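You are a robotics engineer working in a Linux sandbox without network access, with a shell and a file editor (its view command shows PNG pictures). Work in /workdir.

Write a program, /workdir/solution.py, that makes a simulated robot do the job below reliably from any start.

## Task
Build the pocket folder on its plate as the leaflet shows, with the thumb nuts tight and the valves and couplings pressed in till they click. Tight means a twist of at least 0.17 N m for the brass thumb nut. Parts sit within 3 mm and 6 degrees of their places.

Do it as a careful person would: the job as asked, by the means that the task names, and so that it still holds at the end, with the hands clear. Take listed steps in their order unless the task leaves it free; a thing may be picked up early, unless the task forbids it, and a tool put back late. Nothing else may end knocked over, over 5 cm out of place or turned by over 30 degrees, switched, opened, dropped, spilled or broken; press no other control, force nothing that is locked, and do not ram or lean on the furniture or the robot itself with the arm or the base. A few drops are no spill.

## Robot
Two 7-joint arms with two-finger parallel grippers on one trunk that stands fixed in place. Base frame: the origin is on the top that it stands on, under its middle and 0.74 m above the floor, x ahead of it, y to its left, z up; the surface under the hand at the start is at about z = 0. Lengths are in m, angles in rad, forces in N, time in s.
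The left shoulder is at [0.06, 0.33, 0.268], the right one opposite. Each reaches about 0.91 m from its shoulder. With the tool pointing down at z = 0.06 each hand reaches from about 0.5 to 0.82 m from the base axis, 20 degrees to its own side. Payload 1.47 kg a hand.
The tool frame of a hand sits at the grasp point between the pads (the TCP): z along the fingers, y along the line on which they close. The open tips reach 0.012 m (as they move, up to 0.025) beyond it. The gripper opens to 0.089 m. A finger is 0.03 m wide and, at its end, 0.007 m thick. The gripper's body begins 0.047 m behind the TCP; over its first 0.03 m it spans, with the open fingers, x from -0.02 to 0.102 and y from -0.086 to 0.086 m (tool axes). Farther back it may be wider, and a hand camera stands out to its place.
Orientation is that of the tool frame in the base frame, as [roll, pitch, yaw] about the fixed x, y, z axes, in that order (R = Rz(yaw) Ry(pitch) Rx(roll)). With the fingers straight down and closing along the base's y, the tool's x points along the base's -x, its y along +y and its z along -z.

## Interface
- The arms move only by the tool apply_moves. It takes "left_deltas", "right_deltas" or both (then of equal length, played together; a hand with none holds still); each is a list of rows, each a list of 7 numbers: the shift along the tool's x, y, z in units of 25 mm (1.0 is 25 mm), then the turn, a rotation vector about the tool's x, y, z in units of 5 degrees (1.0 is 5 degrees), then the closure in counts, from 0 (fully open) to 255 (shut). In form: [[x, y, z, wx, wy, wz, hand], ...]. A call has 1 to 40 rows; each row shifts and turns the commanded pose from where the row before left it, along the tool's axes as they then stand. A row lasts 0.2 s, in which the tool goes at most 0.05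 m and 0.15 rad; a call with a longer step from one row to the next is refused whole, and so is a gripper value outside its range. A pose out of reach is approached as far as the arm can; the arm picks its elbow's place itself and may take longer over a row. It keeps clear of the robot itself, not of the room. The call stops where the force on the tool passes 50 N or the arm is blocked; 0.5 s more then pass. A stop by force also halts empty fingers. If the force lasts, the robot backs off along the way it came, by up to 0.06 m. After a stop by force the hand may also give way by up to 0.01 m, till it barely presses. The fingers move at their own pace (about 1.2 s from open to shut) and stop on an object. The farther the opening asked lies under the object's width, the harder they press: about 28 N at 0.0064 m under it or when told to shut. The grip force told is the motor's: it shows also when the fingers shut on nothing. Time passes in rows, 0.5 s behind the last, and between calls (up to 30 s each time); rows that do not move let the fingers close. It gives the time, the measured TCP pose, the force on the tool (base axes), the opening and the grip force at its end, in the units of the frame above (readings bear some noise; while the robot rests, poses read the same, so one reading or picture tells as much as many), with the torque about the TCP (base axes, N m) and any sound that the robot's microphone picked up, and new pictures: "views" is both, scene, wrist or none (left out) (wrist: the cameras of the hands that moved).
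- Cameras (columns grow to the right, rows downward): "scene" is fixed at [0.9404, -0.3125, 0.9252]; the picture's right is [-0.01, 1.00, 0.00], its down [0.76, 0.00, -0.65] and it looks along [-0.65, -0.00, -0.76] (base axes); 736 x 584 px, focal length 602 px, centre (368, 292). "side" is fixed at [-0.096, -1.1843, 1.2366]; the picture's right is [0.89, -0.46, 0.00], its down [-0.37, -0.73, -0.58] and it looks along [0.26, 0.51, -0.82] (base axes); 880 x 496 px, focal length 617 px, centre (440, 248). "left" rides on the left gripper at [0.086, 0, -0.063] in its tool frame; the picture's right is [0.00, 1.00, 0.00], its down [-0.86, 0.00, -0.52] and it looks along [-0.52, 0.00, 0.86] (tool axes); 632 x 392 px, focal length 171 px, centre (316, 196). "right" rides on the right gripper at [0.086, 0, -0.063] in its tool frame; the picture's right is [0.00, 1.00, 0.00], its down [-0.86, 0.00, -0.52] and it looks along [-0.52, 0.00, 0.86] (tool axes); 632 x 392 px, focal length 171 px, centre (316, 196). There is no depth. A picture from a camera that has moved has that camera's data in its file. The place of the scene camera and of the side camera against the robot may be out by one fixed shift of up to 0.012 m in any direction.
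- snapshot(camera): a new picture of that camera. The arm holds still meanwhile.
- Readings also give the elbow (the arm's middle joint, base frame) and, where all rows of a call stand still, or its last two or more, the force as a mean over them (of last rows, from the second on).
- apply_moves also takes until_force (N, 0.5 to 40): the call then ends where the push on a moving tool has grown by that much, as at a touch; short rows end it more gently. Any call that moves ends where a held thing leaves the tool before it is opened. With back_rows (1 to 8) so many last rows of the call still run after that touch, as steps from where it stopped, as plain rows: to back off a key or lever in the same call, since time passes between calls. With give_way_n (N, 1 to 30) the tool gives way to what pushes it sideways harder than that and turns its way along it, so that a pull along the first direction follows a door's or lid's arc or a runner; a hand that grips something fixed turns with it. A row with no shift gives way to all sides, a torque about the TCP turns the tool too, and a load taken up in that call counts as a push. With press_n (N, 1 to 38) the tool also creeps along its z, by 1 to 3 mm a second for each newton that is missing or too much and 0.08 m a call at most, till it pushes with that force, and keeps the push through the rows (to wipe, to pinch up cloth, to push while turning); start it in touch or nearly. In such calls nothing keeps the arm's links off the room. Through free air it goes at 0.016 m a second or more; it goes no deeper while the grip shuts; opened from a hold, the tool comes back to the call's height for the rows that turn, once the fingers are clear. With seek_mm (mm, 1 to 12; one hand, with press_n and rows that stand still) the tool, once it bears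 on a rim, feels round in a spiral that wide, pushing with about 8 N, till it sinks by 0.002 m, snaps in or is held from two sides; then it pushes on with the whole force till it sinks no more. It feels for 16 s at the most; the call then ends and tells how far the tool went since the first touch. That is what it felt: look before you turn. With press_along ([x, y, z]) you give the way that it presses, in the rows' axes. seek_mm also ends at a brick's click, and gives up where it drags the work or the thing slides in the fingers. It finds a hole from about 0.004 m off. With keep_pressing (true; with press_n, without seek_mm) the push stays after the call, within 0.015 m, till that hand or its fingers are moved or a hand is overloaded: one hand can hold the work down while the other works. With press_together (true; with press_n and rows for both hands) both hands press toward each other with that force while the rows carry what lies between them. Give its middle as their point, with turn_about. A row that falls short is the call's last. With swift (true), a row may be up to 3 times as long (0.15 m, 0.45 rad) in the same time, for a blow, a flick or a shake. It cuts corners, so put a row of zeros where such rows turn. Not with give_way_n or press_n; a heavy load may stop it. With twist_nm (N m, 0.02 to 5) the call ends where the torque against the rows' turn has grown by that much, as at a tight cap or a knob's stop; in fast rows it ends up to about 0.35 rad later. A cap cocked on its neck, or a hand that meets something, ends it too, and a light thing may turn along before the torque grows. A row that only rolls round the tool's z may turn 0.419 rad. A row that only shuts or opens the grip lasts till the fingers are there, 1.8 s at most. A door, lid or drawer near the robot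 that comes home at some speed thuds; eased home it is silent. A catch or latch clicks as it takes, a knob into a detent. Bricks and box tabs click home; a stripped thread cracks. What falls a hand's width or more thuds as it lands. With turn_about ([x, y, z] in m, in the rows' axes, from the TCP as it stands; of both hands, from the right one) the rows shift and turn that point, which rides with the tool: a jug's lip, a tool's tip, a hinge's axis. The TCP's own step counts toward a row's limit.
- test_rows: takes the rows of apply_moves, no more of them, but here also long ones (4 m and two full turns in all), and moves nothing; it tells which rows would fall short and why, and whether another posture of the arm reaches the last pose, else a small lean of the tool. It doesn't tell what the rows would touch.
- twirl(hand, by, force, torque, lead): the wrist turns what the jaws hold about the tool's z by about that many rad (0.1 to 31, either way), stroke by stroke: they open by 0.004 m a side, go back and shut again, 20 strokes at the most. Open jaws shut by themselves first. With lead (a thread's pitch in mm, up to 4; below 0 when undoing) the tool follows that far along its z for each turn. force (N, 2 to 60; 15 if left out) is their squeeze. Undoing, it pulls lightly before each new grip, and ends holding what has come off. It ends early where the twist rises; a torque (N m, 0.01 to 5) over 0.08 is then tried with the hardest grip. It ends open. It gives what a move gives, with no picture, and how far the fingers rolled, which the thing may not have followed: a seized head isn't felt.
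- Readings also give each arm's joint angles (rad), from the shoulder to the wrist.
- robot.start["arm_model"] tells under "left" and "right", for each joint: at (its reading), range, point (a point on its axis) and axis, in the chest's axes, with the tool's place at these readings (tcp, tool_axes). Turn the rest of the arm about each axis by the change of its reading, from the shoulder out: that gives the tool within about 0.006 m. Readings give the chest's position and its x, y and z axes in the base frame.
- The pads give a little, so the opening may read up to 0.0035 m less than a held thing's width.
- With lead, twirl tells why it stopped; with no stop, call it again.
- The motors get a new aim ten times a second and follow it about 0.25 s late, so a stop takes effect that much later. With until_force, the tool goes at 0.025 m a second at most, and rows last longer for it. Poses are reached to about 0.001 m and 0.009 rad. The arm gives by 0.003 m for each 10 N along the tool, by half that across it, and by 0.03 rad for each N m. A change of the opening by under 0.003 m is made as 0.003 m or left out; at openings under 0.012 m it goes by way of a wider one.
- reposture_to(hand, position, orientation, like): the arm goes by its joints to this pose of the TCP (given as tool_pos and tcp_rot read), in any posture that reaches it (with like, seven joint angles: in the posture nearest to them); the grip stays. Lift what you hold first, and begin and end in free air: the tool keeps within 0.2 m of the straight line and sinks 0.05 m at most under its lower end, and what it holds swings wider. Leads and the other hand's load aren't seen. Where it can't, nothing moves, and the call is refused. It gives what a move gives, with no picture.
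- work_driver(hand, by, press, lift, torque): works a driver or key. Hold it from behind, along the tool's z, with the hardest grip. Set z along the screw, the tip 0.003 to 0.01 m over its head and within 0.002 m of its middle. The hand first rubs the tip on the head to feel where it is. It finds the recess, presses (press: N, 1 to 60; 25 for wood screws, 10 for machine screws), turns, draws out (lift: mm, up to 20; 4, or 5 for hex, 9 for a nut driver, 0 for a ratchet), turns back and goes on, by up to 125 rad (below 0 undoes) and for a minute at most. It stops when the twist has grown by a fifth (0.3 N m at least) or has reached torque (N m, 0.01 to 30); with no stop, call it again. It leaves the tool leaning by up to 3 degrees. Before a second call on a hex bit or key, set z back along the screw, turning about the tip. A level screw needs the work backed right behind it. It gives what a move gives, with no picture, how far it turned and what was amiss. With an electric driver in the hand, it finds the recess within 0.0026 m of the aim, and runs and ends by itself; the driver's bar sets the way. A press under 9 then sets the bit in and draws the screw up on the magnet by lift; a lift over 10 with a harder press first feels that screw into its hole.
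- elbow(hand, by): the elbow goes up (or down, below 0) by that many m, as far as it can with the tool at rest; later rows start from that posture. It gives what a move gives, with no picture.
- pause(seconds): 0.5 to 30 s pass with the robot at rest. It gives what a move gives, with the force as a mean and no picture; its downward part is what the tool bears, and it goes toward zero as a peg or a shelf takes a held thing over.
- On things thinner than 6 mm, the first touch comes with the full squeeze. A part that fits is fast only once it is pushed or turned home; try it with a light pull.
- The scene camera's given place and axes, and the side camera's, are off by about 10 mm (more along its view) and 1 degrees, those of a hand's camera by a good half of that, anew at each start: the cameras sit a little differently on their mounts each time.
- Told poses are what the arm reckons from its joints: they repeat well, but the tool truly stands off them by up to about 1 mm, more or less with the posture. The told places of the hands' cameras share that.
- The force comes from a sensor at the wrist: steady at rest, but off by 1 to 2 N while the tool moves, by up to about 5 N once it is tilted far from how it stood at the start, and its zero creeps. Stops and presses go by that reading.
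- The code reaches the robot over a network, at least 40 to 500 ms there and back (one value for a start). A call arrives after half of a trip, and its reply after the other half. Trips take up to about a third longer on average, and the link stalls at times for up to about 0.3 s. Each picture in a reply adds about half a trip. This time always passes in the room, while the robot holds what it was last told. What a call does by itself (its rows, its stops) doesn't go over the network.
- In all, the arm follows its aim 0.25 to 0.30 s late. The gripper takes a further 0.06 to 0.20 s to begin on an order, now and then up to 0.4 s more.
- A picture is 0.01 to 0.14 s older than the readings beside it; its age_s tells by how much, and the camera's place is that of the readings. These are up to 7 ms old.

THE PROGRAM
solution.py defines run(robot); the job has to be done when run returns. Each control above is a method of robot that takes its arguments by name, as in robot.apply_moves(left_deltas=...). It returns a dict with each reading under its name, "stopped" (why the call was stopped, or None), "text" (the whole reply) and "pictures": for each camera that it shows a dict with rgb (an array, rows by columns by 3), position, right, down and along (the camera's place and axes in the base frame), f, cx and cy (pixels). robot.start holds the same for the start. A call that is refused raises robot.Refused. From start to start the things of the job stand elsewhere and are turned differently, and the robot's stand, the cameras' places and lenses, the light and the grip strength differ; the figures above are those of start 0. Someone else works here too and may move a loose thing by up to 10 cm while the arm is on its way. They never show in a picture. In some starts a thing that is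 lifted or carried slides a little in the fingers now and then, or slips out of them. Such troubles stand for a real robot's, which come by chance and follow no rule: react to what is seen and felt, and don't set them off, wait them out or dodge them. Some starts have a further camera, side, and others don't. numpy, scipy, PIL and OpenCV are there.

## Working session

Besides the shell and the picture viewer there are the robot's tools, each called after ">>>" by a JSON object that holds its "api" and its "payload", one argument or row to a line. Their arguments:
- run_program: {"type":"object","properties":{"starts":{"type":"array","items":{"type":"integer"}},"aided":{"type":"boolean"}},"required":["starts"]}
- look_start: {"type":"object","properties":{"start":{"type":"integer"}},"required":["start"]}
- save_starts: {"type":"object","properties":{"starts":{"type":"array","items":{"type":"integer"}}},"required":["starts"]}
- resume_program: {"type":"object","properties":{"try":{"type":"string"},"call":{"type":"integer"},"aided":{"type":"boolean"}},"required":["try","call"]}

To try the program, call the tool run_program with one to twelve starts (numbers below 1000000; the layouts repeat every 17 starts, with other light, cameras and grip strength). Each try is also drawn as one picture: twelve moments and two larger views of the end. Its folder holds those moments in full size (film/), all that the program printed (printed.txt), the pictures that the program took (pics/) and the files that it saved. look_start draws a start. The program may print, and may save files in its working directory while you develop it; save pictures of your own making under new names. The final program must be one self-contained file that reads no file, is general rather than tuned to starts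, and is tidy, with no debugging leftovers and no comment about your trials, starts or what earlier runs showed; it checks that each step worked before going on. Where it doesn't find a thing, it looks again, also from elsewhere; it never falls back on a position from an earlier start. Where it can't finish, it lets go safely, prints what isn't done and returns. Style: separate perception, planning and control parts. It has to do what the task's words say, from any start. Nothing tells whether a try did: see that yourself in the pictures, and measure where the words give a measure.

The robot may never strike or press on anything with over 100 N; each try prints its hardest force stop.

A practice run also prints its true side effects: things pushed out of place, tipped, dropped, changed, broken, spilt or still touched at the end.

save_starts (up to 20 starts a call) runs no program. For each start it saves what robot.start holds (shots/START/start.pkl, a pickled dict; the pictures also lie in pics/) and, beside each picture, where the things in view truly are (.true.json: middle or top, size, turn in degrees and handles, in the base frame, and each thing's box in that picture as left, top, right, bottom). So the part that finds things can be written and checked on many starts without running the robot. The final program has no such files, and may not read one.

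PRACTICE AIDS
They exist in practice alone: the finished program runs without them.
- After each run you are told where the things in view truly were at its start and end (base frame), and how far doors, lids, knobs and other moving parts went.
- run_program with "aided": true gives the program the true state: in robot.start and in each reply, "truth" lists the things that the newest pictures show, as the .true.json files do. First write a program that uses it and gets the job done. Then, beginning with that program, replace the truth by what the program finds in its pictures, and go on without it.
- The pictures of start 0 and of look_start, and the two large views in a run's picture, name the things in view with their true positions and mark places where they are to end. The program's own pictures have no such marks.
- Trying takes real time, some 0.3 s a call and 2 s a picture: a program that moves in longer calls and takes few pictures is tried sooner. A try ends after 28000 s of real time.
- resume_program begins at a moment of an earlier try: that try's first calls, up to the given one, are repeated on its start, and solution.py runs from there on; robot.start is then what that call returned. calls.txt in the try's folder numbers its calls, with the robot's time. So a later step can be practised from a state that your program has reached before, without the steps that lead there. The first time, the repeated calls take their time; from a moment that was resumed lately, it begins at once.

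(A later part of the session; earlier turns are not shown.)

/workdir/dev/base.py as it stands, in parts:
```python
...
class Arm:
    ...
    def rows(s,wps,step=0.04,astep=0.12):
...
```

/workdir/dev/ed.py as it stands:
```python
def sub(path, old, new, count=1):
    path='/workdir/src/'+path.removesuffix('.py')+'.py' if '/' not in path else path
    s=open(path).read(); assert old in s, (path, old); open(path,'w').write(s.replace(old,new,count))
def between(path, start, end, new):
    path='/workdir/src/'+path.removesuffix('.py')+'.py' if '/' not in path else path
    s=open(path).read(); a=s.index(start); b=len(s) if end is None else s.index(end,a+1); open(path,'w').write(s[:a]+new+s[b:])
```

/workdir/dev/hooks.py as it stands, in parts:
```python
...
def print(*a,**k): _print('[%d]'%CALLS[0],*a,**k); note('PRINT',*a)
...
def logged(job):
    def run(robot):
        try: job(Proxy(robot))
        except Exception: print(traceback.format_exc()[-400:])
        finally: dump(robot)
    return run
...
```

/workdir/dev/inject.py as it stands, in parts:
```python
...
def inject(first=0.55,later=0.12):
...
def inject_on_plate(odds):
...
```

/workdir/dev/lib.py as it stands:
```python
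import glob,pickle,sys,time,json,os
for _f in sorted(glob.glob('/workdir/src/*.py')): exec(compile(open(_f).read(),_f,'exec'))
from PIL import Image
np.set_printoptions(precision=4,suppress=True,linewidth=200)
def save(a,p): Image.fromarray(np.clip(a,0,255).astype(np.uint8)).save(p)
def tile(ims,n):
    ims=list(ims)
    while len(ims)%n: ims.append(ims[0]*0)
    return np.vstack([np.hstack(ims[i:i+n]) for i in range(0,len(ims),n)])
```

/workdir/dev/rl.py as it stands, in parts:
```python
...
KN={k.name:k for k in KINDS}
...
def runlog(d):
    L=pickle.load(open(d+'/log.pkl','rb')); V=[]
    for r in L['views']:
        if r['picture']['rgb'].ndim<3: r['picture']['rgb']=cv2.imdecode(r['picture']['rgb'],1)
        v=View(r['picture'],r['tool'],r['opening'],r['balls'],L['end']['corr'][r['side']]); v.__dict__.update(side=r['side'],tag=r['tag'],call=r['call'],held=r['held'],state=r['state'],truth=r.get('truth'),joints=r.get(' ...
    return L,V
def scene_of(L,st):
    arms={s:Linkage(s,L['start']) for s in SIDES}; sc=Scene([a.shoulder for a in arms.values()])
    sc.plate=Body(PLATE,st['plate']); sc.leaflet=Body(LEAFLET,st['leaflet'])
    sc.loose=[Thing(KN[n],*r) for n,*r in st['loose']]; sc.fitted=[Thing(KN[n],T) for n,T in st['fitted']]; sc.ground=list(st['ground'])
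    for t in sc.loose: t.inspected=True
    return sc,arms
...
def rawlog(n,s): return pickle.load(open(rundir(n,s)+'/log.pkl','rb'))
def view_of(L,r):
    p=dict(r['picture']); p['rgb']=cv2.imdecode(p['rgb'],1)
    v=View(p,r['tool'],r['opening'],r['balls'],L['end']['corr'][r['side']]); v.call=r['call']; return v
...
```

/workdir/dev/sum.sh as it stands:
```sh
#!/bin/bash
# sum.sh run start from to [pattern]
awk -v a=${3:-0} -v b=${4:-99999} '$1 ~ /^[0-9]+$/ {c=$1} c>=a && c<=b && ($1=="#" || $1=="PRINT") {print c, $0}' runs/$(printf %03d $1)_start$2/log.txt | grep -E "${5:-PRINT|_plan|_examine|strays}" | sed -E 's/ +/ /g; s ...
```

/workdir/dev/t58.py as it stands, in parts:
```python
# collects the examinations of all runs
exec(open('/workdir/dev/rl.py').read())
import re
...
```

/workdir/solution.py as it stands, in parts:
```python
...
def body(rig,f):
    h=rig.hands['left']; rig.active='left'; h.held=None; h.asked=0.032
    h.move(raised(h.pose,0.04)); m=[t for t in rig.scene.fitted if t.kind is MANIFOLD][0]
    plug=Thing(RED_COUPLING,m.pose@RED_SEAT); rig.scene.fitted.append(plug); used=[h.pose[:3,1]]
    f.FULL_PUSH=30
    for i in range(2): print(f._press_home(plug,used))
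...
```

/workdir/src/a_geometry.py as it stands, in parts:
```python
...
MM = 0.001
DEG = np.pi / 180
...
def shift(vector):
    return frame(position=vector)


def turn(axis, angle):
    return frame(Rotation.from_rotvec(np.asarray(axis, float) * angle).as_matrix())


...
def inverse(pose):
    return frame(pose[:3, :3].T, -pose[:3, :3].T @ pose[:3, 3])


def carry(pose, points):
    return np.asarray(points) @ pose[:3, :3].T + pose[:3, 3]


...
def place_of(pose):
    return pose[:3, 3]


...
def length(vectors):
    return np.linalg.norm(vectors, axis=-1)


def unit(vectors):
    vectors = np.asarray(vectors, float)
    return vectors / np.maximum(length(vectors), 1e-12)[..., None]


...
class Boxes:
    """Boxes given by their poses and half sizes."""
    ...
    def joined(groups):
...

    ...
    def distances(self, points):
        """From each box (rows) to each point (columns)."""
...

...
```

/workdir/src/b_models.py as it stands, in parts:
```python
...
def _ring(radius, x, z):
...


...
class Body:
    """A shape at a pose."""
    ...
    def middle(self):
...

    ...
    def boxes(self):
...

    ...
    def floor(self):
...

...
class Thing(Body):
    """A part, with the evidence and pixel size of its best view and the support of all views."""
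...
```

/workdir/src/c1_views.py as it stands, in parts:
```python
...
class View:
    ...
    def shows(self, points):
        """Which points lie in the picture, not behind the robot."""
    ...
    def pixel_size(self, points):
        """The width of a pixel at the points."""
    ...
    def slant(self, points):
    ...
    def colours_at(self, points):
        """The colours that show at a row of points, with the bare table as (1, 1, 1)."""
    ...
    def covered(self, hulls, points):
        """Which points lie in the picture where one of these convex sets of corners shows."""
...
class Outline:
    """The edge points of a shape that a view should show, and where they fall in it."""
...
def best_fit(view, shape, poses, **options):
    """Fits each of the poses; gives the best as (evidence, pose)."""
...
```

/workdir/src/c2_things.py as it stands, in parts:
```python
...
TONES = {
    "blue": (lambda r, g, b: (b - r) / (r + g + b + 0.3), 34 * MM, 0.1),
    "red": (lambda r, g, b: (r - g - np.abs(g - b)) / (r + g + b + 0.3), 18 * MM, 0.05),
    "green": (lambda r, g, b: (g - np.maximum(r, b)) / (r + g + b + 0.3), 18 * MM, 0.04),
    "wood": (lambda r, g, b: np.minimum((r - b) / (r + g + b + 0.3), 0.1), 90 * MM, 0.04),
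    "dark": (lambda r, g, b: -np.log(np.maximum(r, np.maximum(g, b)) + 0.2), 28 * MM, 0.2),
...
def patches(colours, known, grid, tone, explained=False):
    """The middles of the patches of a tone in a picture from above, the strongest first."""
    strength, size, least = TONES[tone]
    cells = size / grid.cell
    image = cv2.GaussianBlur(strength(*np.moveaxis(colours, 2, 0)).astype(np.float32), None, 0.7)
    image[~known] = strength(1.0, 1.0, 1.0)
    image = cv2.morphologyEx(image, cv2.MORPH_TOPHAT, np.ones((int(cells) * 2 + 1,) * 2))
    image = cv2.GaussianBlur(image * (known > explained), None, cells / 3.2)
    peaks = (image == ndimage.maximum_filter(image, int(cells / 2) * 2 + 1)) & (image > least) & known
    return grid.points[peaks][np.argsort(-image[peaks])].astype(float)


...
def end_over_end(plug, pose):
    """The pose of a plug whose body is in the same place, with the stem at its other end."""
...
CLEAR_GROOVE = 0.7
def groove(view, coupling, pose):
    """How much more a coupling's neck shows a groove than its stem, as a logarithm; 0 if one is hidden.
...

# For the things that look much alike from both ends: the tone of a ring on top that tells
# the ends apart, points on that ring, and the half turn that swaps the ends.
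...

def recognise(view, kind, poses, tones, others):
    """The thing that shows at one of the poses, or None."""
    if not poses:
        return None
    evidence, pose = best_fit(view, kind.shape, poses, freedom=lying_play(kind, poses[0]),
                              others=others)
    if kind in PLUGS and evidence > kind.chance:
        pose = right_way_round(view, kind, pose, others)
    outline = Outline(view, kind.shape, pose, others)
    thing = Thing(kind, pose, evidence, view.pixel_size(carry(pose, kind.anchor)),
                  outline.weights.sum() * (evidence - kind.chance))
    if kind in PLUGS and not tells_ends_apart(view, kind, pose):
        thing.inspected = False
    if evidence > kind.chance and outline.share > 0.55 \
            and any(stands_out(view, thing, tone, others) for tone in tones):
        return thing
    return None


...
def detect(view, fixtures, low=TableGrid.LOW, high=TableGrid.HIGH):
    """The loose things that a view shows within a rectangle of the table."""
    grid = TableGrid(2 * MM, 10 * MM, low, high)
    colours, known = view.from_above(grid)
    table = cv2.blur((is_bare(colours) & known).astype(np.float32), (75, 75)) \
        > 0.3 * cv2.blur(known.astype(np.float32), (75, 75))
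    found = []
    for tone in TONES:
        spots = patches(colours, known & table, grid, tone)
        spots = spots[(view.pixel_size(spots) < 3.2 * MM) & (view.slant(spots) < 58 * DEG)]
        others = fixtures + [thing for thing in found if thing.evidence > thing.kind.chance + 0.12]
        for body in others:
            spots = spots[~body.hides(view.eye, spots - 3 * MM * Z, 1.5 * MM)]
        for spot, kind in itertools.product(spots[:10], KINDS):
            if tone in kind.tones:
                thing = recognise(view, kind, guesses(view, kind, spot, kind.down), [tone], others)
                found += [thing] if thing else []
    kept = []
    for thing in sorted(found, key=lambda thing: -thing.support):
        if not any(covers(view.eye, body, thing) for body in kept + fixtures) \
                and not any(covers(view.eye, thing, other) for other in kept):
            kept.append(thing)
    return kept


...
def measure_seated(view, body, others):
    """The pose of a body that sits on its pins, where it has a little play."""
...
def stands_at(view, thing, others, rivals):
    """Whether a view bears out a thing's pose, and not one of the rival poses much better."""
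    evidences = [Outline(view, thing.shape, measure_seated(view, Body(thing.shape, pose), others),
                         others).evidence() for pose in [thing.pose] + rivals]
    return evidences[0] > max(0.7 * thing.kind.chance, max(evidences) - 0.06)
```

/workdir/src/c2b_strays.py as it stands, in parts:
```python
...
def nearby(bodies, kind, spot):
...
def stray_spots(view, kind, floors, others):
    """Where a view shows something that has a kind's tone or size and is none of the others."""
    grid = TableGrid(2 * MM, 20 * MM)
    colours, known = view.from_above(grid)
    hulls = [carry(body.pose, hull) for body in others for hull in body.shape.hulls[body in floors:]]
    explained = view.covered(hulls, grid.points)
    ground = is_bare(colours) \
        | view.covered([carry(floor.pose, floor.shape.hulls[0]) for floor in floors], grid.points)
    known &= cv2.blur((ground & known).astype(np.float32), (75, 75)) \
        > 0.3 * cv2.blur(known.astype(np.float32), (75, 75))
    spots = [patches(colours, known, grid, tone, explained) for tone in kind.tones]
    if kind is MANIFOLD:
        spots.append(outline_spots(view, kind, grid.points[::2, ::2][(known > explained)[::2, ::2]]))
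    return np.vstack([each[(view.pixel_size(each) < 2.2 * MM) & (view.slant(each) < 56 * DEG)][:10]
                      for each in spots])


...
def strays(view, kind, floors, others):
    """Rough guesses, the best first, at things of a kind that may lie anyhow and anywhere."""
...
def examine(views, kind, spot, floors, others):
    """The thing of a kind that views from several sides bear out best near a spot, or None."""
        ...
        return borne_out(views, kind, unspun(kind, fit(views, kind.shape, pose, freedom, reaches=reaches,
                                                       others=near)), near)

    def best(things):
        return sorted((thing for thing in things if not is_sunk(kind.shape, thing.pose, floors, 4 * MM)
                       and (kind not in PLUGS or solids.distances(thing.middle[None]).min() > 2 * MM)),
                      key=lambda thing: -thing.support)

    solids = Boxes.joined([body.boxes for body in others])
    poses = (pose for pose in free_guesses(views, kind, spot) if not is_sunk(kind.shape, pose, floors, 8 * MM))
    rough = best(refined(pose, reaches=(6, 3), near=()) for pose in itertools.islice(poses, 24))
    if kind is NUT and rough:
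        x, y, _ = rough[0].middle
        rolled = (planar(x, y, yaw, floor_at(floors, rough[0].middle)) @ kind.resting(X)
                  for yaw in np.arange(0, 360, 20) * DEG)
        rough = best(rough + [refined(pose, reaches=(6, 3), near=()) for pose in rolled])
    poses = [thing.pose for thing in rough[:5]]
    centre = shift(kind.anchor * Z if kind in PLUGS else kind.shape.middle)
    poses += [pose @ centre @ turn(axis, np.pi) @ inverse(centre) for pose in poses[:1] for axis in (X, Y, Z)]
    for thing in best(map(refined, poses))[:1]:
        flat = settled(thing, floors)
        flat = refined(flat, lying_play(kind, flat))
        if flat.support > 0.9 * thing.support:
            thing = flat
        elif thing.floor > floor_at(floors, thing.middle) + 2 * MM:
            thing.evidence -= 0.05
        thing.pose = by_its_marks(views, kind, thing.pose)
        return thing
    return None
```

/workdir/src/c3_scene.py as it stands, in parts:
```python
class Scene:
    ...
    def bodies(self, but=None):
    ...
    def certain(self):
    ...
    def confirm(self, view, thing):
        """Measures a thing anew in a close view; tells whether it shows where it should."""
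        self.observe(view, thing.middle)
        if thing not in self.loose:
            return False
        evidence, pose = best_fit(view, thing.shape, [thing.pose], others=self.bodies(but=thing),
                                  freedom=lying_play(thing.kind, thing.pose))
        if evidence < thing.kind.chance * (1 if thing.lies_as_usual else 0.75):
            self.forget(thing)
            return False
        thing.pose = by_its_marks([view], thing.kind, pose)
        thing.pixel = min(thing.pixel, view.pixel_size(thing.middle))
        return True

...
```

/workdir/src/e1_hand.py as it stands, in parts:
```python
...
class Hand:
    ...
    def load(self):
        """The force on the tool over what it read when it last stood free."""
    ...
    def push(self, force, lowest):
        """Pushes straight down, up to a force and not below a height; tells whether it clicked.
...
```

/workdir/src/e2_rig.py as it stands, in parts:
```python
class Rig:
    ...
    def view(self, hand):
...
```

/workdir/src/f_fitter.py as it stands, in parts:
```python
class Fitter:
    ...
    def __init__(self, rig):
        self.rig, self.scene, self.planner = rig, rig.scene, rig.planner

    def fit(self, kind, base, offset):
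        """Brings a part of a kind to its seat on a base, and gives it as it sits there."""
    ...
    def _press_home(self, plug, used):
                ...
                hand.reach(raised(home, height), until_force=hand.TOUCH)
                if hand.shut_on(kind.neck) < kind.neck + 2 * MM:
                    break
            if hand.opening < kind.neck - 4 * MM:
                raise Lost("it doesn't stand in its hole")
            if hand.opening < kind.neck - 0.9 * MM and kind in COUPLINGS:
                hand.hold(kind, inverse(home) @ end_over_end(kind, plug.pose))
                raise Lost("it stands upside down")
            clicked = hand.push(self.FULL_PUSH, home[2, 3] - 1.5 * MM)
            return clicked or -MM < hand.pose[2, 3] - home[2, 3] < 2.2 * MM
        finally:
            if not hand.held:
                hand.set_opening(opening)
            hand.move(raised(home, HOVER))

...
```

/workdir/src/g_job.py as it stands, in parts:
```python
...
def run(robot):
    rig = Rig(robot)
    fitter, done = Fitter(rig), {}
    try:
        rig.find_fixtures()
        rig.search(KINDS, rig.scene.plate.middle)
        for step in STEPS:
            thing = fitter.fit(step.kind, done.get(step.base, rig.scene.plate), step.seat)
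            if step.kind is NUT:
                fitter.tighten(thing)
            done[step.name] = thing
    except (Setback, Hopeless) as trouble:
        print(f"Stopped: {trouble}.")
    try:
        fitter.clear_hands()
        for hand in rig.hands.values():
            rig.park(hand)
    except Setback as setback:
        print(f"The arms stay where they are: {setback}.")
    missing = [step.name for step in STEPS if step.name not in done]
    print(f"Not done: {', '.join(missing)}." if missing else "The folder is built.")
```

```bash
cd /workdir; cp -r src bak/src13; cat > /tmp/e.py <<'E'
exec(open('/workdir/dev/ed.py').read())
s=open('/workdir/src/c2_things.py').read()
a=s.index('# For the things that look much alike from both ends'); b=s.index('def recognise(')
sub('c2_things',s[a:b],'''# For the things that are mainly a box: the tone of a ring on their top, and points on that ring.
RINGS = {MANIFOLD: ("red", MANIFOLD.core), CYLINDER: ("brass", _ring(4.6, 33, 30) * MM)}


def look_alikes(kind, pose):
    """The other poses in which a thing that is mainly a box takes the same place; its reverse first."""
    box = shift(place_of(kind.shape.boxes.poses[0]))
    rolls = np.arange(0, 360 * (kind in RINGS), 90 if kind is CYLINDER else 180) * DEG
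    return [pose @ box @ turn(X, roll) @ turn(Z, yaw) @ inverse(box)
            for roll in rolls for yaw in (0, np.pi)][1:]


def likeness(view, kind, pose, others):
    """The evidence for a pose, and more where the thing's ring shows in its place."""
    evidence = Outline(view, kind.shape, pose, others).evidence()
    if kind not in RINGS or unit(view.eye - carry(pose, kind.anchor)) @ pose[:3, 2] < 0.4:
        return evidence
    tone, ring = RINGS[kind]
    rings = np.array([carry(each, ring) for each in (pose, look_alikes(kind, pose)[0])])
    here, opposite = (TONES[tone][0](*view.colours_at(each).T).mean() for each in rings)
    return evidence + view.shows(rings).all() * (here - opposite) / 2


def by_its_marks(views, kind, pose, others, margin=0.0):
    """The same pose, or one that looks much alike where the thing's marks fit that better."""
    def merit(pose):
        return np.mean([likeness(view, kind, pose, others) for view in views])

    if kind in COUPLINGS and sum(groove(view, kind, pose) for view in views) < -CLEAR_GROOVE:
        return end_over_end(kind, pose)
    rival = max((fit(views, kind.shape, each, others=others) for each in look_alikes(kind, pose)),
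                key=merit, default=None)
    return pose if rival is None or merit(rival) < merit(pose) + margin else rival


''')
sub('c2_things','''    evidences = [Outline(view, thing.shape, measure_seated(view, Body(thing.shape, pose), others),
                         others).evidence() for pose in [thing.pose] + rivals]
''','''    evidences = [likeness(view, thing.kind, measure_seated(view, Body(thing.shape, pose), others), others)
                 for pose in [thing.pose] + rivals + look_alikes(thing.kind, thing.pose)]
''')
sub('c2b_strays','by_its_marks(views, kind, thing.pose)','by_its_marks(views, kind, thing.pose, nearby(others, kind, spot))')
sub('c3_scene','''        evidence, pose = best_fit(view, thing.shape, [thing.pose], others=self.bodies(but=thing),
''','''        others = self.bodies(but=thing)
        evidence, pose = best_fit(view, thing.shape, [thing.pose], others=others,
''')
sub('c3_scene','by_its_marks([view], thing.kind, pose)','by_its_marks([view], thing.kind, pose, others, margin=0.1)')
E
python /tmp/e.py; grep -n "def prism" -A32 src/a_geometry.py | head -60
cat > dev/t61.py <<'E'
# likeness of look-alikes in confirm and verify views
exec(open('/workdir/dev/rl.py').read())
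for d in sorted(glob.glob('/workdir/runs/04[012]*')):
    L=pickle.load(open(d+'/log.pkl','rb')); rows=[]
    for j,r in enumerate(L['views']):
        if not (r['tag'].startswith('_go_to') or r['tag'].startswith('_verify')): continue
        sc,_=scene_of(L,r['state']); tip=carry(r['tool'],(0,0,0.045))
        if r['tag'].startswith('_go_to'):
            t=min(sc.loose,key=lambda t:length(t.middle-tip)); others=sc.bodies(but=t)
        else:
            n=len(sc.fitted)
            if n>=len(L['end']['fitted']) or 'tighten' in r['tag']: continue
            t=Thing(KN[L['end']['fitted'][n][0]],L['end']['fitted'][n][1]); others=sc.bodies()
        if t.kind not in RINGS: continue
        v=view_of(L,r); others=nearby(others,t.kind,t.middle)
        if r['tag'].startswith('_go_to'):
            p=fit([v],t.shape,t.pose,others=others); P=[p]+[fit([v],t.shape,q,others=others) for q in look_alikes(t.kind,p)]
        else: P=[measure_seated(v,Body(t.shape,q),others) for q in [t.pose]+look_alikes(t.kind,t.pose)]
        m=[likeness(v,t.kind,p,others) for p in P]
        rows.append('%s%s%s%d:%.2f'%(r['tag'][1],t.kind.name[0],'' if t.lean<0.1 else '*',r['call'],m[0]-max(m[1:])))
    print(d[-12:],' '.join(rows).replace('0.','.'),flush=True)
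E
OMP_NUM_THREADS=1 timeout 570 python dev/t61.py
```

```text
219:    def prism(self, outline, z0, z1, **options):
220-        return self.loft(outline, outline, z0, z1, **options)
221-
222-    def lathe(self, profile, centre=(0, 0), corners=20, **options):
223-        """A solid of revolution from (radius, z) pairs with z rising."""
224-        for (r0, z0), (r1, z1) in zip(profile, profile[1:]):
225-            if z1 > z0:
226-                self.loft(circle(r0, centre, corners), circle(r1, centre, corners),
227-                          z0, z1, **options)
228-        return self
229-
230-    def mark(self, outline, z, weight=1.0, painted=False, at=np.eye(4)):
231-        """The rim of a hole, the border of a patch or a painted line on a top face."""
232-        points = carry(at, np.c_[outline, np.full(len(outline), z)])
233-        for a, b in zip(points, np.roll(points, -1, 0)):
234-            self._edge(a, b, at[:3, 2], at[:3, 2], 1, weight, painted)
235-        return self
236-
237-    def done(self):
238-        rows = np.array(self._rows).reshape(-1, 15)
239-        self.points, self.tangents = rows[:, :3], rows[:, 3:6]
240-        self._face_a, self._face_b = rows[:, 6:9], rows[:, 9:12]
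241-        self._sharp, self._weight = rows[:, 12], rows[:, 13]
242-        self.painted = rows[:, 14] > 0
243-        self.hulls = [solid[2] for solid in self._solids]
244-        self.corners = np.vstack(self.hulls)
245-        self.boxes = Boxes(*map(np.array, zip(*self._boxes)))
246-        self.middle = (self.corners.min(0) + self.corners.max(0)) / 2
247-        self.radius = length(self.corners - self.middle).max()
248-        return self
249-
250-    def hides(self, eye, points, grown=-0.15 * MM):
251-        """Which points this shape hides from the eye, both in its own frame."""
040_start102 gc213:.20 vc226:.10 gc232:.17 vc251:.06 gc257:.22 vc274:.13 gc289:.13 vc302:.17 gm870:.21 vm884:.41
040_start103 gc214:.25 vc231:.14 gc237:.23 vc257:.01 gc263:.17 vc278:.11 gc284:.18 vc300:-.03 gm866:.59 vm879:.50
040_start104 gc238:-.03 gc260:.27 vc277:.07 gc289:.20 vc305:.09 gc310:.19 vc325:.10
040_start105 gc192:.18 vc208:.12 gc215:.20 vc228:.13 gc235:.25 vc249:.14 gc258:.15 vc272:.09 gm1033:.16 vm1046:.43
040_start106 gc264:.29 vc277:.15 gc283:.30 vc300:.06 gc310:.19 vc326:.08 gc332:.20 vc345:.13 gm988:.47 vm1001:.58
040_start107 gc252:.17 vc268:.05 gc273:.25 vc289:.15 gc295:.26 gc*319:-.07 gc*352:.21 gc385:.16 vc402:.13 gc409:.17 vc422:.09 gm1917:.16 vm1930:.53
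040_start108 gc192:.24 vc205:.10 gc211:.22 vc227:.08 gc237:.30 vc250:.08 gc261:.23 vc277:.13 gm949:.31 vm962:.51
040_start109 gc224:.28 vc237:.14 gc242:.25 vc258:.06 gc268:.24 vc284:.07 gc361:.23 vc378:.18 gm1026:.54 vm1039:.46
041_start104 gc262:.31 vc276:.10 gc295:.19 vc310:.10 gc324:.25 vc340:.12 gc345:.19 vc358:.11 gm1050:.17 vm1063:.43
041_start110 gc264:.22 vc277:.13 gc285:.29 vc302:.13 gc308:.26 vc321:.17 gc329:.19 vc345:.18
041_start111 gc348:.25 vc361:.16 gc371:.27 vc394:.11 gc403:.28 vc416:.14 gc425:.03 vc439:.02 gm1199:.24 vm1212:.44
041_start112 gc240:.16 vc257:.09 gc267:.19 vc283:.14 gc289:.30 vc303:.07 gc318:.08 vc335:.05 gm1003:.43 vm1016:.45
041_start113 gc232:.19 vc249:.07 gc256:.20 vc271:.06 gc281:.22 vc294:.09 gc303:.24 vc318:.08 gm910:.27 vm923:.59
041_start114 gc250:.25 vc263:.08 gc269:.20 vc287:.05 gc298:.24 gc319:.26 vc332:.10 gc339:.12 gc376:-.00 gc390:.27 vc403:.12 gm1011:.48 vm1024:.40
041_start115 gc238:.26 vc252:.10 gc258:.22 vc274:.06 gc282:.20 vc295:.12 gc303:.19 vc319:.10 gm911:.29 vm924:.38
041_start116 gc405:.18 vc421:.07 gc428:.29 vc447:.13 gc454:.18 vc468:.06 gc478:.25 vc492:.07 gm1189:.30 vm1203:.54
041_start117 gc198:.20 vc217:.08 gc225:.22 vc241:.10 gc250:.28 vc264:.06 gc272:.26 vc288:.10 gm961:.19 vm977:.53
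041_start118 gc272:.28 vc285:.16 gc294:.20 vc314:.11 gc324:.25 vc341:.02 gc347:.24 vc365:.10 gm926:.38 vm939:.53
042_start119 gc306:.23 vc319:.09 gc325:.16 vc344:.07 gc350:.21 gc382:.29 gc398:.23 vc415:.08 gc421:.16 vc437:.09 gm1616:.21 gm1642:.39 vm1655:.32
042_start120 gc204:.28 gc*231:-.79 gc*244:.30 gc*271:.26 gc301:.20 vc317:.12 gc324:.29 vc344:.13 gc350:.17 vc368:.16 gc374:.21 gc402:.30 vc415:.09 gm1133:.39 gm*1159:-.00 gm*1187:.30 gm1209:.36 vm1222:.39
042_start121 gc361:.26 vc374:.10 gc389:.27 gc*433:.29 gc463:.31 vc479:.11 gc488:.23 vc505:.14 gc510:.18 gc*537:.31 gc*564:.03 gc583:.28 vc599:.10 gm1844:.25 vm1857:.54
042_start122 gc371:.19 vc384:.14 gc391:.23 vc404:.13 gc411:.29 vc425:.15 gc434:.31 gc*461:-.22 gc480:-.22 gc540:-.25 gc*562:.30 gc590:.26 vc606:.17 gm1484:.21 vm1497:.57
042_start123 gc306:.26 gc*332:-.23 vc351:-.34 gc357:.20 vc382:.05 gc393:.32 gc423:.30 vc436:.13 gc441:.17 vc454:.11 gm2708:.50 vm2721:.57
042_start124 gc223:.20 vc239:.07 gc245:.16 vc261:.15 gc267:.24 vc286:.14 gc293:.16 vc306:.09 gm1606:.17 gm1632:.55 vm1645:.59
042_start125 gc226:.19 vc239:.05 gc245:.18 vc264:.08 gc274:.29 vc290:.07 gc301:.20 gc*328:.00 gc*357:.22 gc384:.27 vc401:.07 gm1875:.28 gm1906:-.15 vm1919:-.18
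042_start126 gc216:.21 vc230:.08 gc235:.26 vc257:.04 gc267:.29 vc280:.12 gc290:.17 vc306:.07 gm1965:.49 vm1978:.53
```

```bash
cd /workdir; for d in runs/03[6-9]* runs/04[012]*; do echo -n "${d:5:3}_${d:14}:$(grep -c 'heard: snap\|heard: click' $d/log.txt)/$(grep -o 'fitted [0-9]*' $d/printed.txt | tail -1 | cut -c8-) "; done; echo; grep -h "heard" runs/04[012]*/log.txt | sed -E 's/^[0-9]+ [0-9]+s . [a-z]+ ([^ ]*) .*heard/\1 heard/' | sort | uniq -c | sort -rn | head -20; grep -h "passed its limit" runs/04[012]*/log.txt | sed -E 's/\[.*stopped//' | cut -c1-150
```

```text
036_95:/ 037_100:6/20 037_101:6/20 037_95:5/20 037_97:6/20 037_98:6/20 037_99:6/20 038_94:2/3 038_95:2/3 039_94:0/1 039_95:0/1 040_102:6/20 040_103:6/20 040_104:0/8 040_105:6/20 040_106:6/20 040_107:6/20 040_108:6/20 040_109:6/20 041_104:6/20 041_110:3/16 041_111:6/20 041_112:6/20 041_113:6/20 041_114:6/20 041_115:6/20 041_116:6/20 041_117:6/20 041_118:6/20 042_119:6/20 042_120:6/20 042_121:6/20 042_122:5/19 042_123:5/19 042_124:6/20 042_125:4/20 042_126:6/20 
     85 push<_plug_in<_install heard: snap
     54 push<_press_home<_plug_in heard: snap
      2 push<_press_home<_plug_in heard: snap stopped in row 3 (right hand): the force on the tool passed its limit at 50 N (the readings are from after the stop); the commanded pose is now the measured one
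      1 travel<arrive<_bring heard: thud stopped (right hand): the held thing left the tool; the commanded pose is now the measured one q [0.85, 0.051, -0.586, 2.29, 0.047, 0.806, -0.623]
      1 travel<arrive<_bring heard: thud stopped (right hand): the held thing left the tool; the commanded pose is now the measured one q [0.494, 0.517, -0.166, 1.915, 1.145, 1.356, -2.405]
      1 travel<arrive<_bring heard: thud stopped (right hand): the held thing left the tool; the commanded pose is now the measured one q [0.234, 0.295, 0.674, 1.981, -0.244, 0.932, -2.278]
      1 travel<arrive<_bring heard: thud stopped (right hand): the held thing left the tool; the commanded pose is now the measured one q [-0.091, 0.264, -0.841, 2.253, -0.789, 0.183, -0.323]
      1 travel<arrive<_bring heard: thud stopped (left hand): the held thing left the tool; the commanded pose is now the measured one q [-1.428, 0.684, 0.546, 1.623, 0.201, 1.616, -2.489]
      1 travel<arrive<_bring heard: thud stopped (left hand): the held thing left the tool; the commanded pose is now the measured one q [-0.529, -1.134, -0.81, 2.941, -0.546, 1.292, -1.625]
      1 travel<arrive<_bring heard: thud q [0.721, -0.663, -0.71, 2.822, 0.918, 0.115, 0.525]
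      1 push<_press_home<_plug_in heard: snap stopped in row 3 (left hand): the force on the tool passed its limit at 50 N (the readings are from after the stop); the commanded pose is now the measured one
      1 push<_plug_in<_install heard: snap stopped in row 3 (right hand): the force on the tool passed its limit at 50 N (the readings are from after the stop); the commanded pose is now the measured one
950 1790s r apply push<_press_home<_plug_in  in row 3 (right hand): the force on the tool passed its limit at 50 N (the readings are from after the st
1079 1986s r apply push<_plug_in<_install  in row 3 (right hand): the force on the tool passed its limit at 50 N (the readings are from after the stop
1233 2627s l apply push<_press_home<_plug_in  in row 3 (left hand): the force on the tool passed its limit at 50 N (the readings are from after the st
1997 3770s l apply push<_press_home<_plug_in  in row 2 (left hand): the force on the tool passed its limit at 64 N (the readings are from after the st
2069 3886s l apply push<_press_home<_plug_in  in row 2 (left hand): the force on the tool passed its limit at 50 N (the readings are from after the st
1906 3931s r apply push<_press_home<_plug_in  in row 3 (right hand): the force on the tool passed its limit at 50 N (the readings are from after the sgrep: runs/036_start95/log.txt: No such file or directory
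```

```bash
cd /workdir; W=130 dev/sum.sh 37 95 600 3000 "PRINT|_plan |push|_find_hole" | tail -48
```

```text
783 _plan valve left c4.6 tilt58 op12 at [.44 .439 .007]
802 _find_hole True off [.2 -.2 5.9 .1 .3 -.3]
810 push True height -.5
812 _plan RELAY down [1. -. -.] valve left c0.7 tilt0 op12 at [.475 -.161 .007] cpu 5.0
831 PRINT valve: it has been laid down and must be looked at anew
840 _plan valve left c4.7 tilt58 op12 at [.444 .439 .007]
860 push False height -1.9
860 _find_hole True off [. .1 5.4 .1 -.3 .1]
870 push False height -3.4
890 push True height -.2
892 _plan RELAY down [1. -. -.] valve left c6.1 tilt7 op12 at [.376 -.096 .007]
913 _plan valve left c6.2 tilt58 op12 at [.439 .437 .007]
934 push False height 3.9
941 push False height .7
947 push False height 3.7
953 push False height 3.7
960 push False height .3
967 push False height 3.4
975 push False height -1.5
975 _find_hole True off [-.1 1.3 5.7 -.1 . -.]
987 push False height -3.2
1008 push True height -1.2
1010 _plan manifold left c1.3 tilt0 op12 at [.24 .573 .011]
1029 _plan RELAY down [1. -. -.] red coupling left c2.9 tilt15 op12 at [.289 -.362 .009] cpu 5.5
1046 PRINT red coupling: the left hand fell short of its goal
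1063 _plan RELAY down [1. -. -.] red coupling left c0.5 tilt0 op12 at [.445 .449 .009] cpu 3.8
1081 _plan red coupling right c7.5 tilt58 op12 at [.441 .44 .009]
1107 push False height .7
1107 _find_hole True off [.1 -. 7.9 .4 -.1 .]
1124 push False height -.8
1149 push True height -.4
1151 _plan RELAY down [1. -. -.] green coupling left c1.0 tilt0 op12 at [.308 -.223 .009] cpu 5.3
1178 _plan green coupling left c5.9 tilt58 op12 at [.43 .44 .009] cpu 1.2
1199 push False height 2.1
1205 push False height 4.7
1211 push False height 4.8
1217 push False height 4.7
1223 push False height 1.3
1223 _find_hole True off [-.7 .8 8.4 .1 .2 .1]
1234 push False height 2.6
1253 push False height 8.7
1278 push False height 8.5
1297 push False height 8.6
1323 push False height 8.6
1342 push False height 8.6
1344 PRINT Stopped: a green coupling stands in its hole but doesn't click.
1346 PRINT Not done: the green coupling.
1346 PRINT fitted 20, clock 2342 cpu 142 real 2555 views 107
```

```bash
cd /workdir; cat > /tmp/e.py <<'E'
exec(open('/workdir/dev/ed.py').read())
sub('f_fitter','''            clicked = hand.push(self.FULL_PUSH, home[2, 3] - 1.5 * MM)
            return clicked or -MM < hand.pose[2, 3] - home[2, 3] < 2.2 * MM
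''','''            clicked = hand.push(self.FULL_PUSH, home[2, 3] - 1.5 * MM)
            is_down = -MM < hand.pose[2, 3] - home[2, 3] < 2.2 * MM
            if is_down and not clicked:
                self.doubts.append(f"a {kind.name} is fully in, but no click was heard")
            return clicked or is_down
''')
sub('f_fitter','''        self.rig, self.scene, self.planner = rig, rig.scene, rig.planner
''','''        self.rig, self.scene, self.planner = rig, rig.scene, rig.planner
        self.doubts = []
''')
sub('g_job','''    print(f"Not done: {', '.join(missing)}." if missing else "The folder is built.")''','''    print(f"Not done: {', '.join(missing)}." if missing else "The folder is built.")
    for doubt in fitter.doubts:
        print(f"In doubt: {doubt}.")''')
E
python /tmp/e.py; OMP_NUM_THREADS=1 timeout 570 python dev/t59.py "i in (40,41,42,43,167,168,169,180,181,182,183,184,186,187,190,191)"
```

```text
40 042_start119 685 thumb nut was 0.44 ev 0.40 [ 0.77 -0.   -0.64] floor 18.6
41 042_start119 694 thumb nut was 0.49 ev 0.50 [1.   0.   0.08] floor 16.2
42 042_start119 732 thumb nut was 0.34 ev 0.33 [0.14 0.   0.99] floor 21.8
43 042_start119 773 thumb nut was 0.90 ev 0.90 [ 0.16 -0.   -0.99] floor 21.4
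167 042_start125 560 thumb nut was 0.48 ev 0.48 [ 0. -0. -1.] floor 16.6
168 042_start125 628 thumb nut was 0.37 ev 0.31 [ 0.99 -0.    0.12] floor 28.0
169 042_start125 1164 thumb nut was 0.64 ev 0.64 [ 0. -0. -1.] floor 16.6
180 042_start126 695 thumb nut was 0.33 ev 0.34 [ 1.   -0.   -0.04] floor 26.7
181 042_start126 771 thumb nut was 0.67 ev 0.67 [ 0.  0. -1.] floor 16.2
182 042_start126 891 thumb nut was 0.57 ev 0.58 [ 0. -0. -1.] floor 16.1
183 042_start126 943 thumb nut was 0.38 ev 0.55 [ 0.17 -0.   -0.99] floor 19.5
184 042_start126 952 thumb nut was 0.78 ev 0.81 [ 0.24  0.   -0.97] floor 20.3
186 042_start126 1032 thumb nut was 0.38 ev 0.38 [0.2  0.   0.98] floor 21.6
187 042_start126 1071 thumb nut was 0.36 ev 0.35 [0.4  0.   0.92] floor 20.2
190 042_start126 1183 thumb nut was 0.37 ev 0.37 [ 0. -0.  1.] floor 17.0
191 042_start126 1412 thumb nut was 0.40 ev 0.39 [0.16 0.   0.99] floor 22.1
```

View /tmp/m.png

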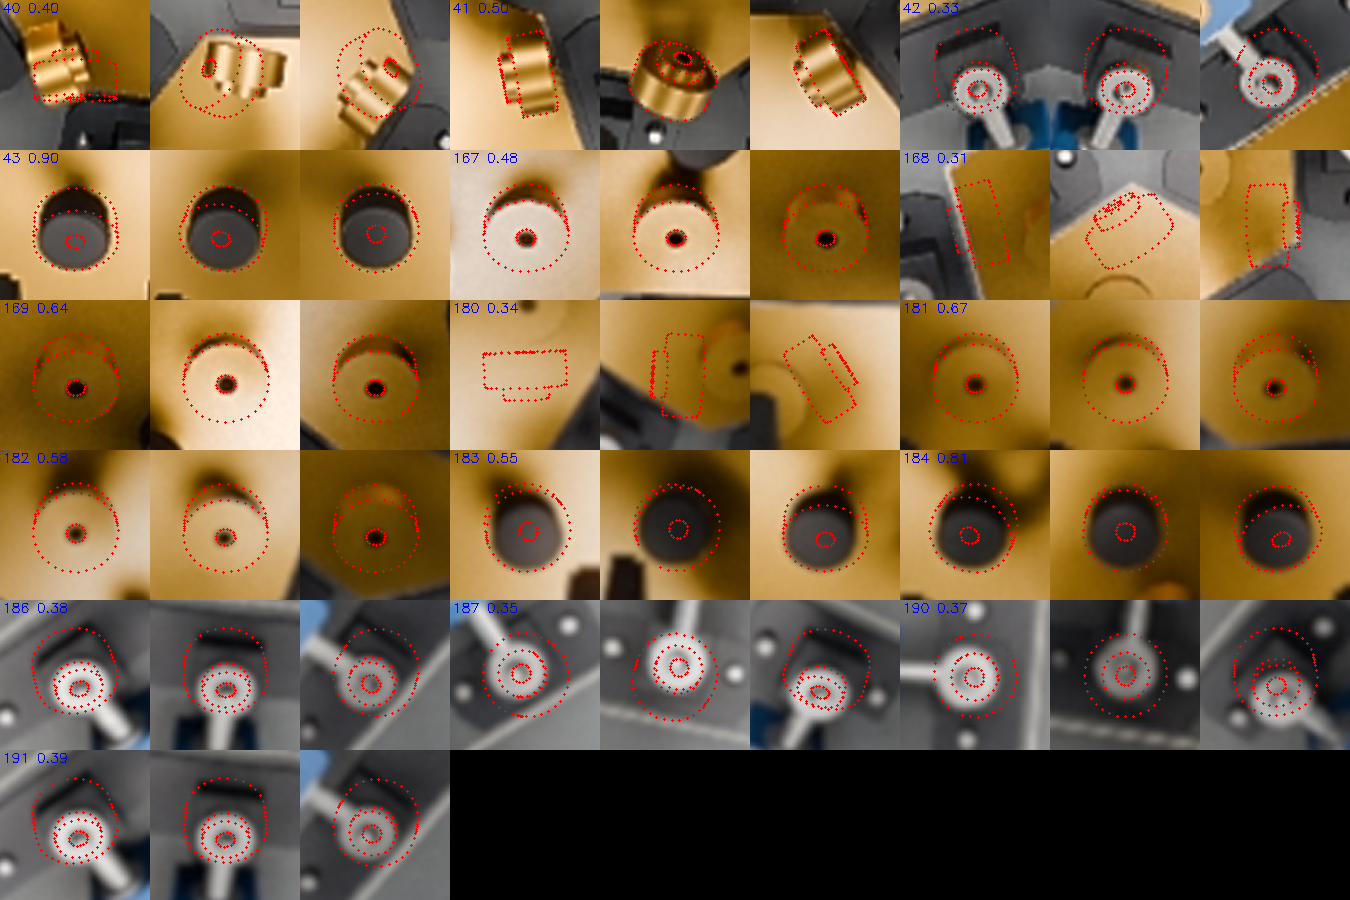

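```bash
cd /workdir; cat > /tmp/e.py <<'E'
exec(open('/workdir/dev/ed.py').read())
sub('c2b_strays','''                       and (kind not in PLUGS or solids.distances(thing.middle[None]).min() > 2 * MM)),
''','''                       and solids.distances(thing.middle[None]).min() > 2 * MM),
''')
sub('c2b_strays','''    solids = Boxes.joined([body.boxes for body in others])
''','''    solids = Boxes.joined([body.boxes for body in others if kind in PLUGS or body.shape is not PLATE])
''')
sub('c2_things','''0.035),
}
''','''0.035),
}
HOLE_TONE = (TONES["dark"][0], 6 * MM, 0.1)
''')
sub('c2_things','''    strength, size, least = TONES[tone]
''','''    strength, size, least = tone
''')
sub('c2_things','patches(colours, known & table, grid, tone)','patches(colours, known & table, grid, TONES[tone])')
sub('c2b_strays','''    spots = [patches(colours, known, grid, tone, explained) for tone in kind.tones]
''','''    spots = [patches(colours, known, grid, TONES[tone], explained) for tone in kind.tones]
    if kind is NUT:
        brass = [carry(floor.pose, floor.shape.hulls[0]) for floor in floors if floor.shape is TEMPLATE.shape]
        spots.append(patches(colours, known, grid, HOLE_TONE, explained | ~view.covered(brass, grid.points)))
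''')
E
python /tmp/e.py; grep -n "patches(" src/*.py dev/*.py | cut -c1-100 | head; OMP_NUM_THREADS=1 timeout 570 python dev/t59.py "i in (40,41,42,43,167,168,169,180,181,182,183,184,186,187,190,191)"
cat > dev/t62.py <<'E'
# stray guesses for nuts that lie on the template
exec(open('/workdir/dev/rl.py').read())
E=pickle.load(open('/workdir/data/exams.pkl','rb'))
for s,a,b,e in ((125,513,1164,169),(126,660,771,181),(126,800,891,182),(119,660,694,41)):
    L=rawlog(42,s); spot=E[e]['spot']; row=[]
    for r in L['views']:
        if not(a<r['call']<b) or '_examine' in r['tag'] or 'look' not in r['tag']: continue
        v=view_of(L,r)
        if not v.shows(spot[None])[0] or v.slant(spot)>50*DEG or v.pixel_size(spot)>2*MM: continue
        sc,_=scene_of(L,r['state']); G=strays(v,NUT,sc.floors,sc.fixtures+sc.certain())
        k=[i for i,g in enumerate(G) if length(g.middle-spot)<0.014]
        row.append('%d:%s/%d'%(r['call'],'%d(%.2f)'%(k[0],G[k[0]].evidence) if k else '-',len(G)))
        if len(row)>7: break
    print(s,np.round(spot,3),*row,flush=True)
E
OMP_NUM_THREADS=1 timeout 400 python dev/t62.py
```

```text
src/c2_things.py:16:def patches(colours, known, grid, tone, explained=False):
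src/c2_things.py:209:        spots = patches(colours, known & table, grid, TONES[tone])
src/c2b_strays.py:32:    spots = [patches(colours, known, grid, TONES[tone], explained) for tone in 
src/c2b_strays.py:35:        spots.append(patches(colours, known, grid, HOLE_TONE, explained | ~view
dev/drops.py:30:                grid=TableGrid(2*MM,10*MM,spot[:2]-.25,spot[:2]+.25); s=patches(*v.f
dev/t6.py:8:            grid=TableGrid(2*MM,10*MM); c,kn=v.from_above(grid); sp=patches(c,kn,grid,'d
40 042_start119 685 thumb nut was 0.44 ev 0.40 [ 0.77 -0.   -0.64] floor 18.6
41 042_start119 694 thumb nut was 0.49 ev 0.50 [1.   0.   0.08] floor 16.2
42 042_start119 732 thumb nut was 0.34 ev -0.04 [ 1. -0.  0.] floor 17.0
43 042_start119 773 thumb nut was 0.90 None
167 042_start125 560 thumb nut was 0.48 ev 0.48 [ 0. -0. -1.] floor 16.6
168 042_start125 628 thumb nut was 0.37 ev 0.31 [ 0.99 -0.    0.12] floor 28.0
169 042_start125 1164 thumb nut was 0.64 ev 0.64 [ 0. -0. -1.] floor 16.6
180 042_start126 695 thumb nut was 0.33 ev 0.34 [ 1.   -0.   -0.04] floor 26.7
181 042_start126 771 thumb nut was 0.67 ev 0.67 [ 0.  0. -1.] floor 16.2
182 042_start126 891 thumb nut was 0.57 ev 0.58 [ 0. -0. -1.] floor 16.1
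183 042_start126 943 thumb nut was 0.38 ev 0.32 [ 1.   -0.    0.04] floor 13.9
184 042_start126 952 thumb nut was 0.78 None
186 042_start126 1032 thumb nut was 0.38 ev -0.16 [ 1. -0.  0.] floor 17.0
187 042_start126 1071 thumb nut was 0.36 ev -0.09 [1. 0. 0.] floor 17.0
190 042_start126 1183 thumb nut was 0.37 ev 0.01 [ 1. -0.  0.] floor 16.9
191 042_start126 1412 thumb nut was 0.40 ev -0.11 [1. 0. 0.] floor 17.0
125 [0.322 0.319 0.023] 517:-/5 591:0(0.61)/5 955:7(0.37)/8 1003:1(0.48)/5 1046:0(0.50)/2 1049:0(0.50)/6 1081:0(0.53)/7 1143:0(0.63)/3
126 [0.307 0.304 0.022]
126 [0.32  0.271 0.022] 882:0(0.63)/5
119 [ 0.295 -0.297  0.024] 676:0(0.65)/8
```

```bash
cd /workdir; cp -r src bak/src14; cat dev/inject.py | head -50; cat > dev/t63.py <<'E'
# all examinations: changes of acceptance
import sys; sys.argv=sys.argv[:1]+['False']; __name__='x'
exec(open('/workdir/dev/t59.py').read())
for i,o in enumerate(E):
    V,sc,k,others=load(o)
    if k in PLUGS or o['e1']<0.85*k.proof: continue
    t=examine(V,k,o['spot'],sc.floors,others)
    print(i,o['run'],o['call'],k.name,o['e1'],t and round(t.evidence,2),'' if t and t.evidence>0.85*k.proof else 'LOST',flush=True)
E
(OMP_NUM_THREADS=1 nohup sh -c 'python dev/t63.py > /tmp/t63.txt 2>&1; python dev/p3.py $(cat /tmp/ok.txt) > /tmp/p3.txt 2>&1' >/dev/null 2>&1 &)
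cat > solution.py <<'E'
exec(open('/workdir/dev/hooks.py').read())
exec(open('/workdir/dev/inject.py').read()); inject_on_plate(dict(bar=0.25,cylinder=0.3,nut=0.35,valve=0.35,manifold=0.5,coupling=0.4))
run=logged(run)
E
```

```text
# development only: lets parts fall on purpose while they are carried
def inject(first=0.55,later=0.12):
    go=Hand.go_by_joints; grasp=Hand.grasp; fit_=Fitter.fit; S=dict(n=0,armed=False,rnd=None)
    def f(s,*a): S['n']=0; S['rnd']=S['rnd'] or np.random.default_rng(int(abs(s.scene.plate.pose[0,3])*1e6)); return fit_(s,*a)
    def g(s,*a): grasp(s,*a); S['armed']=S['rnd'].random()<(later if S['n'] else first); S['n']+=1
    def h(s,joints):
        if not (s.held and S['armed']): return go(s,joints)
        rnd=S['rnd']; way=place_of(s.arm.tool(joints)[0])-place_of(s.pose); go(s,s.joints+rnd.uniform(0.05,0.95)*(joints-s.joints)); S['armed']=False
        step=unit(way*(1,1,0))*rnd.uniform(0.002,0.016); row=np.r_[step@s.aim[:3,:3]/0.025,0,0,0]; shut=255*(1-s.asked/FULL_OPENING); op=s.held_width+3*MM; name=s.held.kind.name; s.held=None; s.asked=op
        s._note(s.robot.apply_moves(**{s.side+'_deltas':[[*row,shut]]+[[*row,255*(1-op/FULL_OPENING)]]*3}))
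        raise Lost('INJECTED drop of %s at %s'%(name,np.round(place_of(s.pose),3)))
    Hand.go_by_joints,Hand.grasp,Fitter.fit=h,g,f
def inject_on_plate(odds):
    line_up=Fitter._line_up; fit_=Fitter.fit; S=dict(armed=False,rnd=None)
    def f(s,kind,*a):
        S['rnd']=S['rnd'] or np.random.default_rng(int(abs(s.scene.plate.pose[0,3])*1e6)); S['armed']=S['rnd'].random()<odds.get(kind.name.split()[-1],0); return fit_(s,kind,*a)
    def g(s,hand,goal,base=None):
        if not (base and S['armed']): return line_up(s,hand,goal,base)
        S['armed']=False; rnd=S['rnd']; s.rig.lift(hand)
        way=(carry(s.scene.plate.pose,(rnd.uniform(-0.09,0.11),rnd.uniform(-0.11,0.11),0))-place_of(hand.pose))*(1,1,0); way*=min(1,0.11/length(way))
        hand.move(shift(way)@hand.aim)
        step=unit(way)*rnd.uniform(0.001,0.008); row=np.r_[step@hand.aim[:3,:3]/0.025,0,0,0]; shut=255*(1-hand.asked/FULL_OPENING); op=hand.held_width+3*MM; name=hand.held.kind.name; hand.held=None; hand.asked=op
        hand._note(hand.robot.apply_moves(**{hand.side+'_deltas':[[*row,shut]]+[[*row,255*(1-op/FULL_OPENING)]]*3}))
        raise Lost('INJ %s'%np.round(place_of(hand.pose),2)[:2])
    Fitter._line_up,Fitter.fit=g,f
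```

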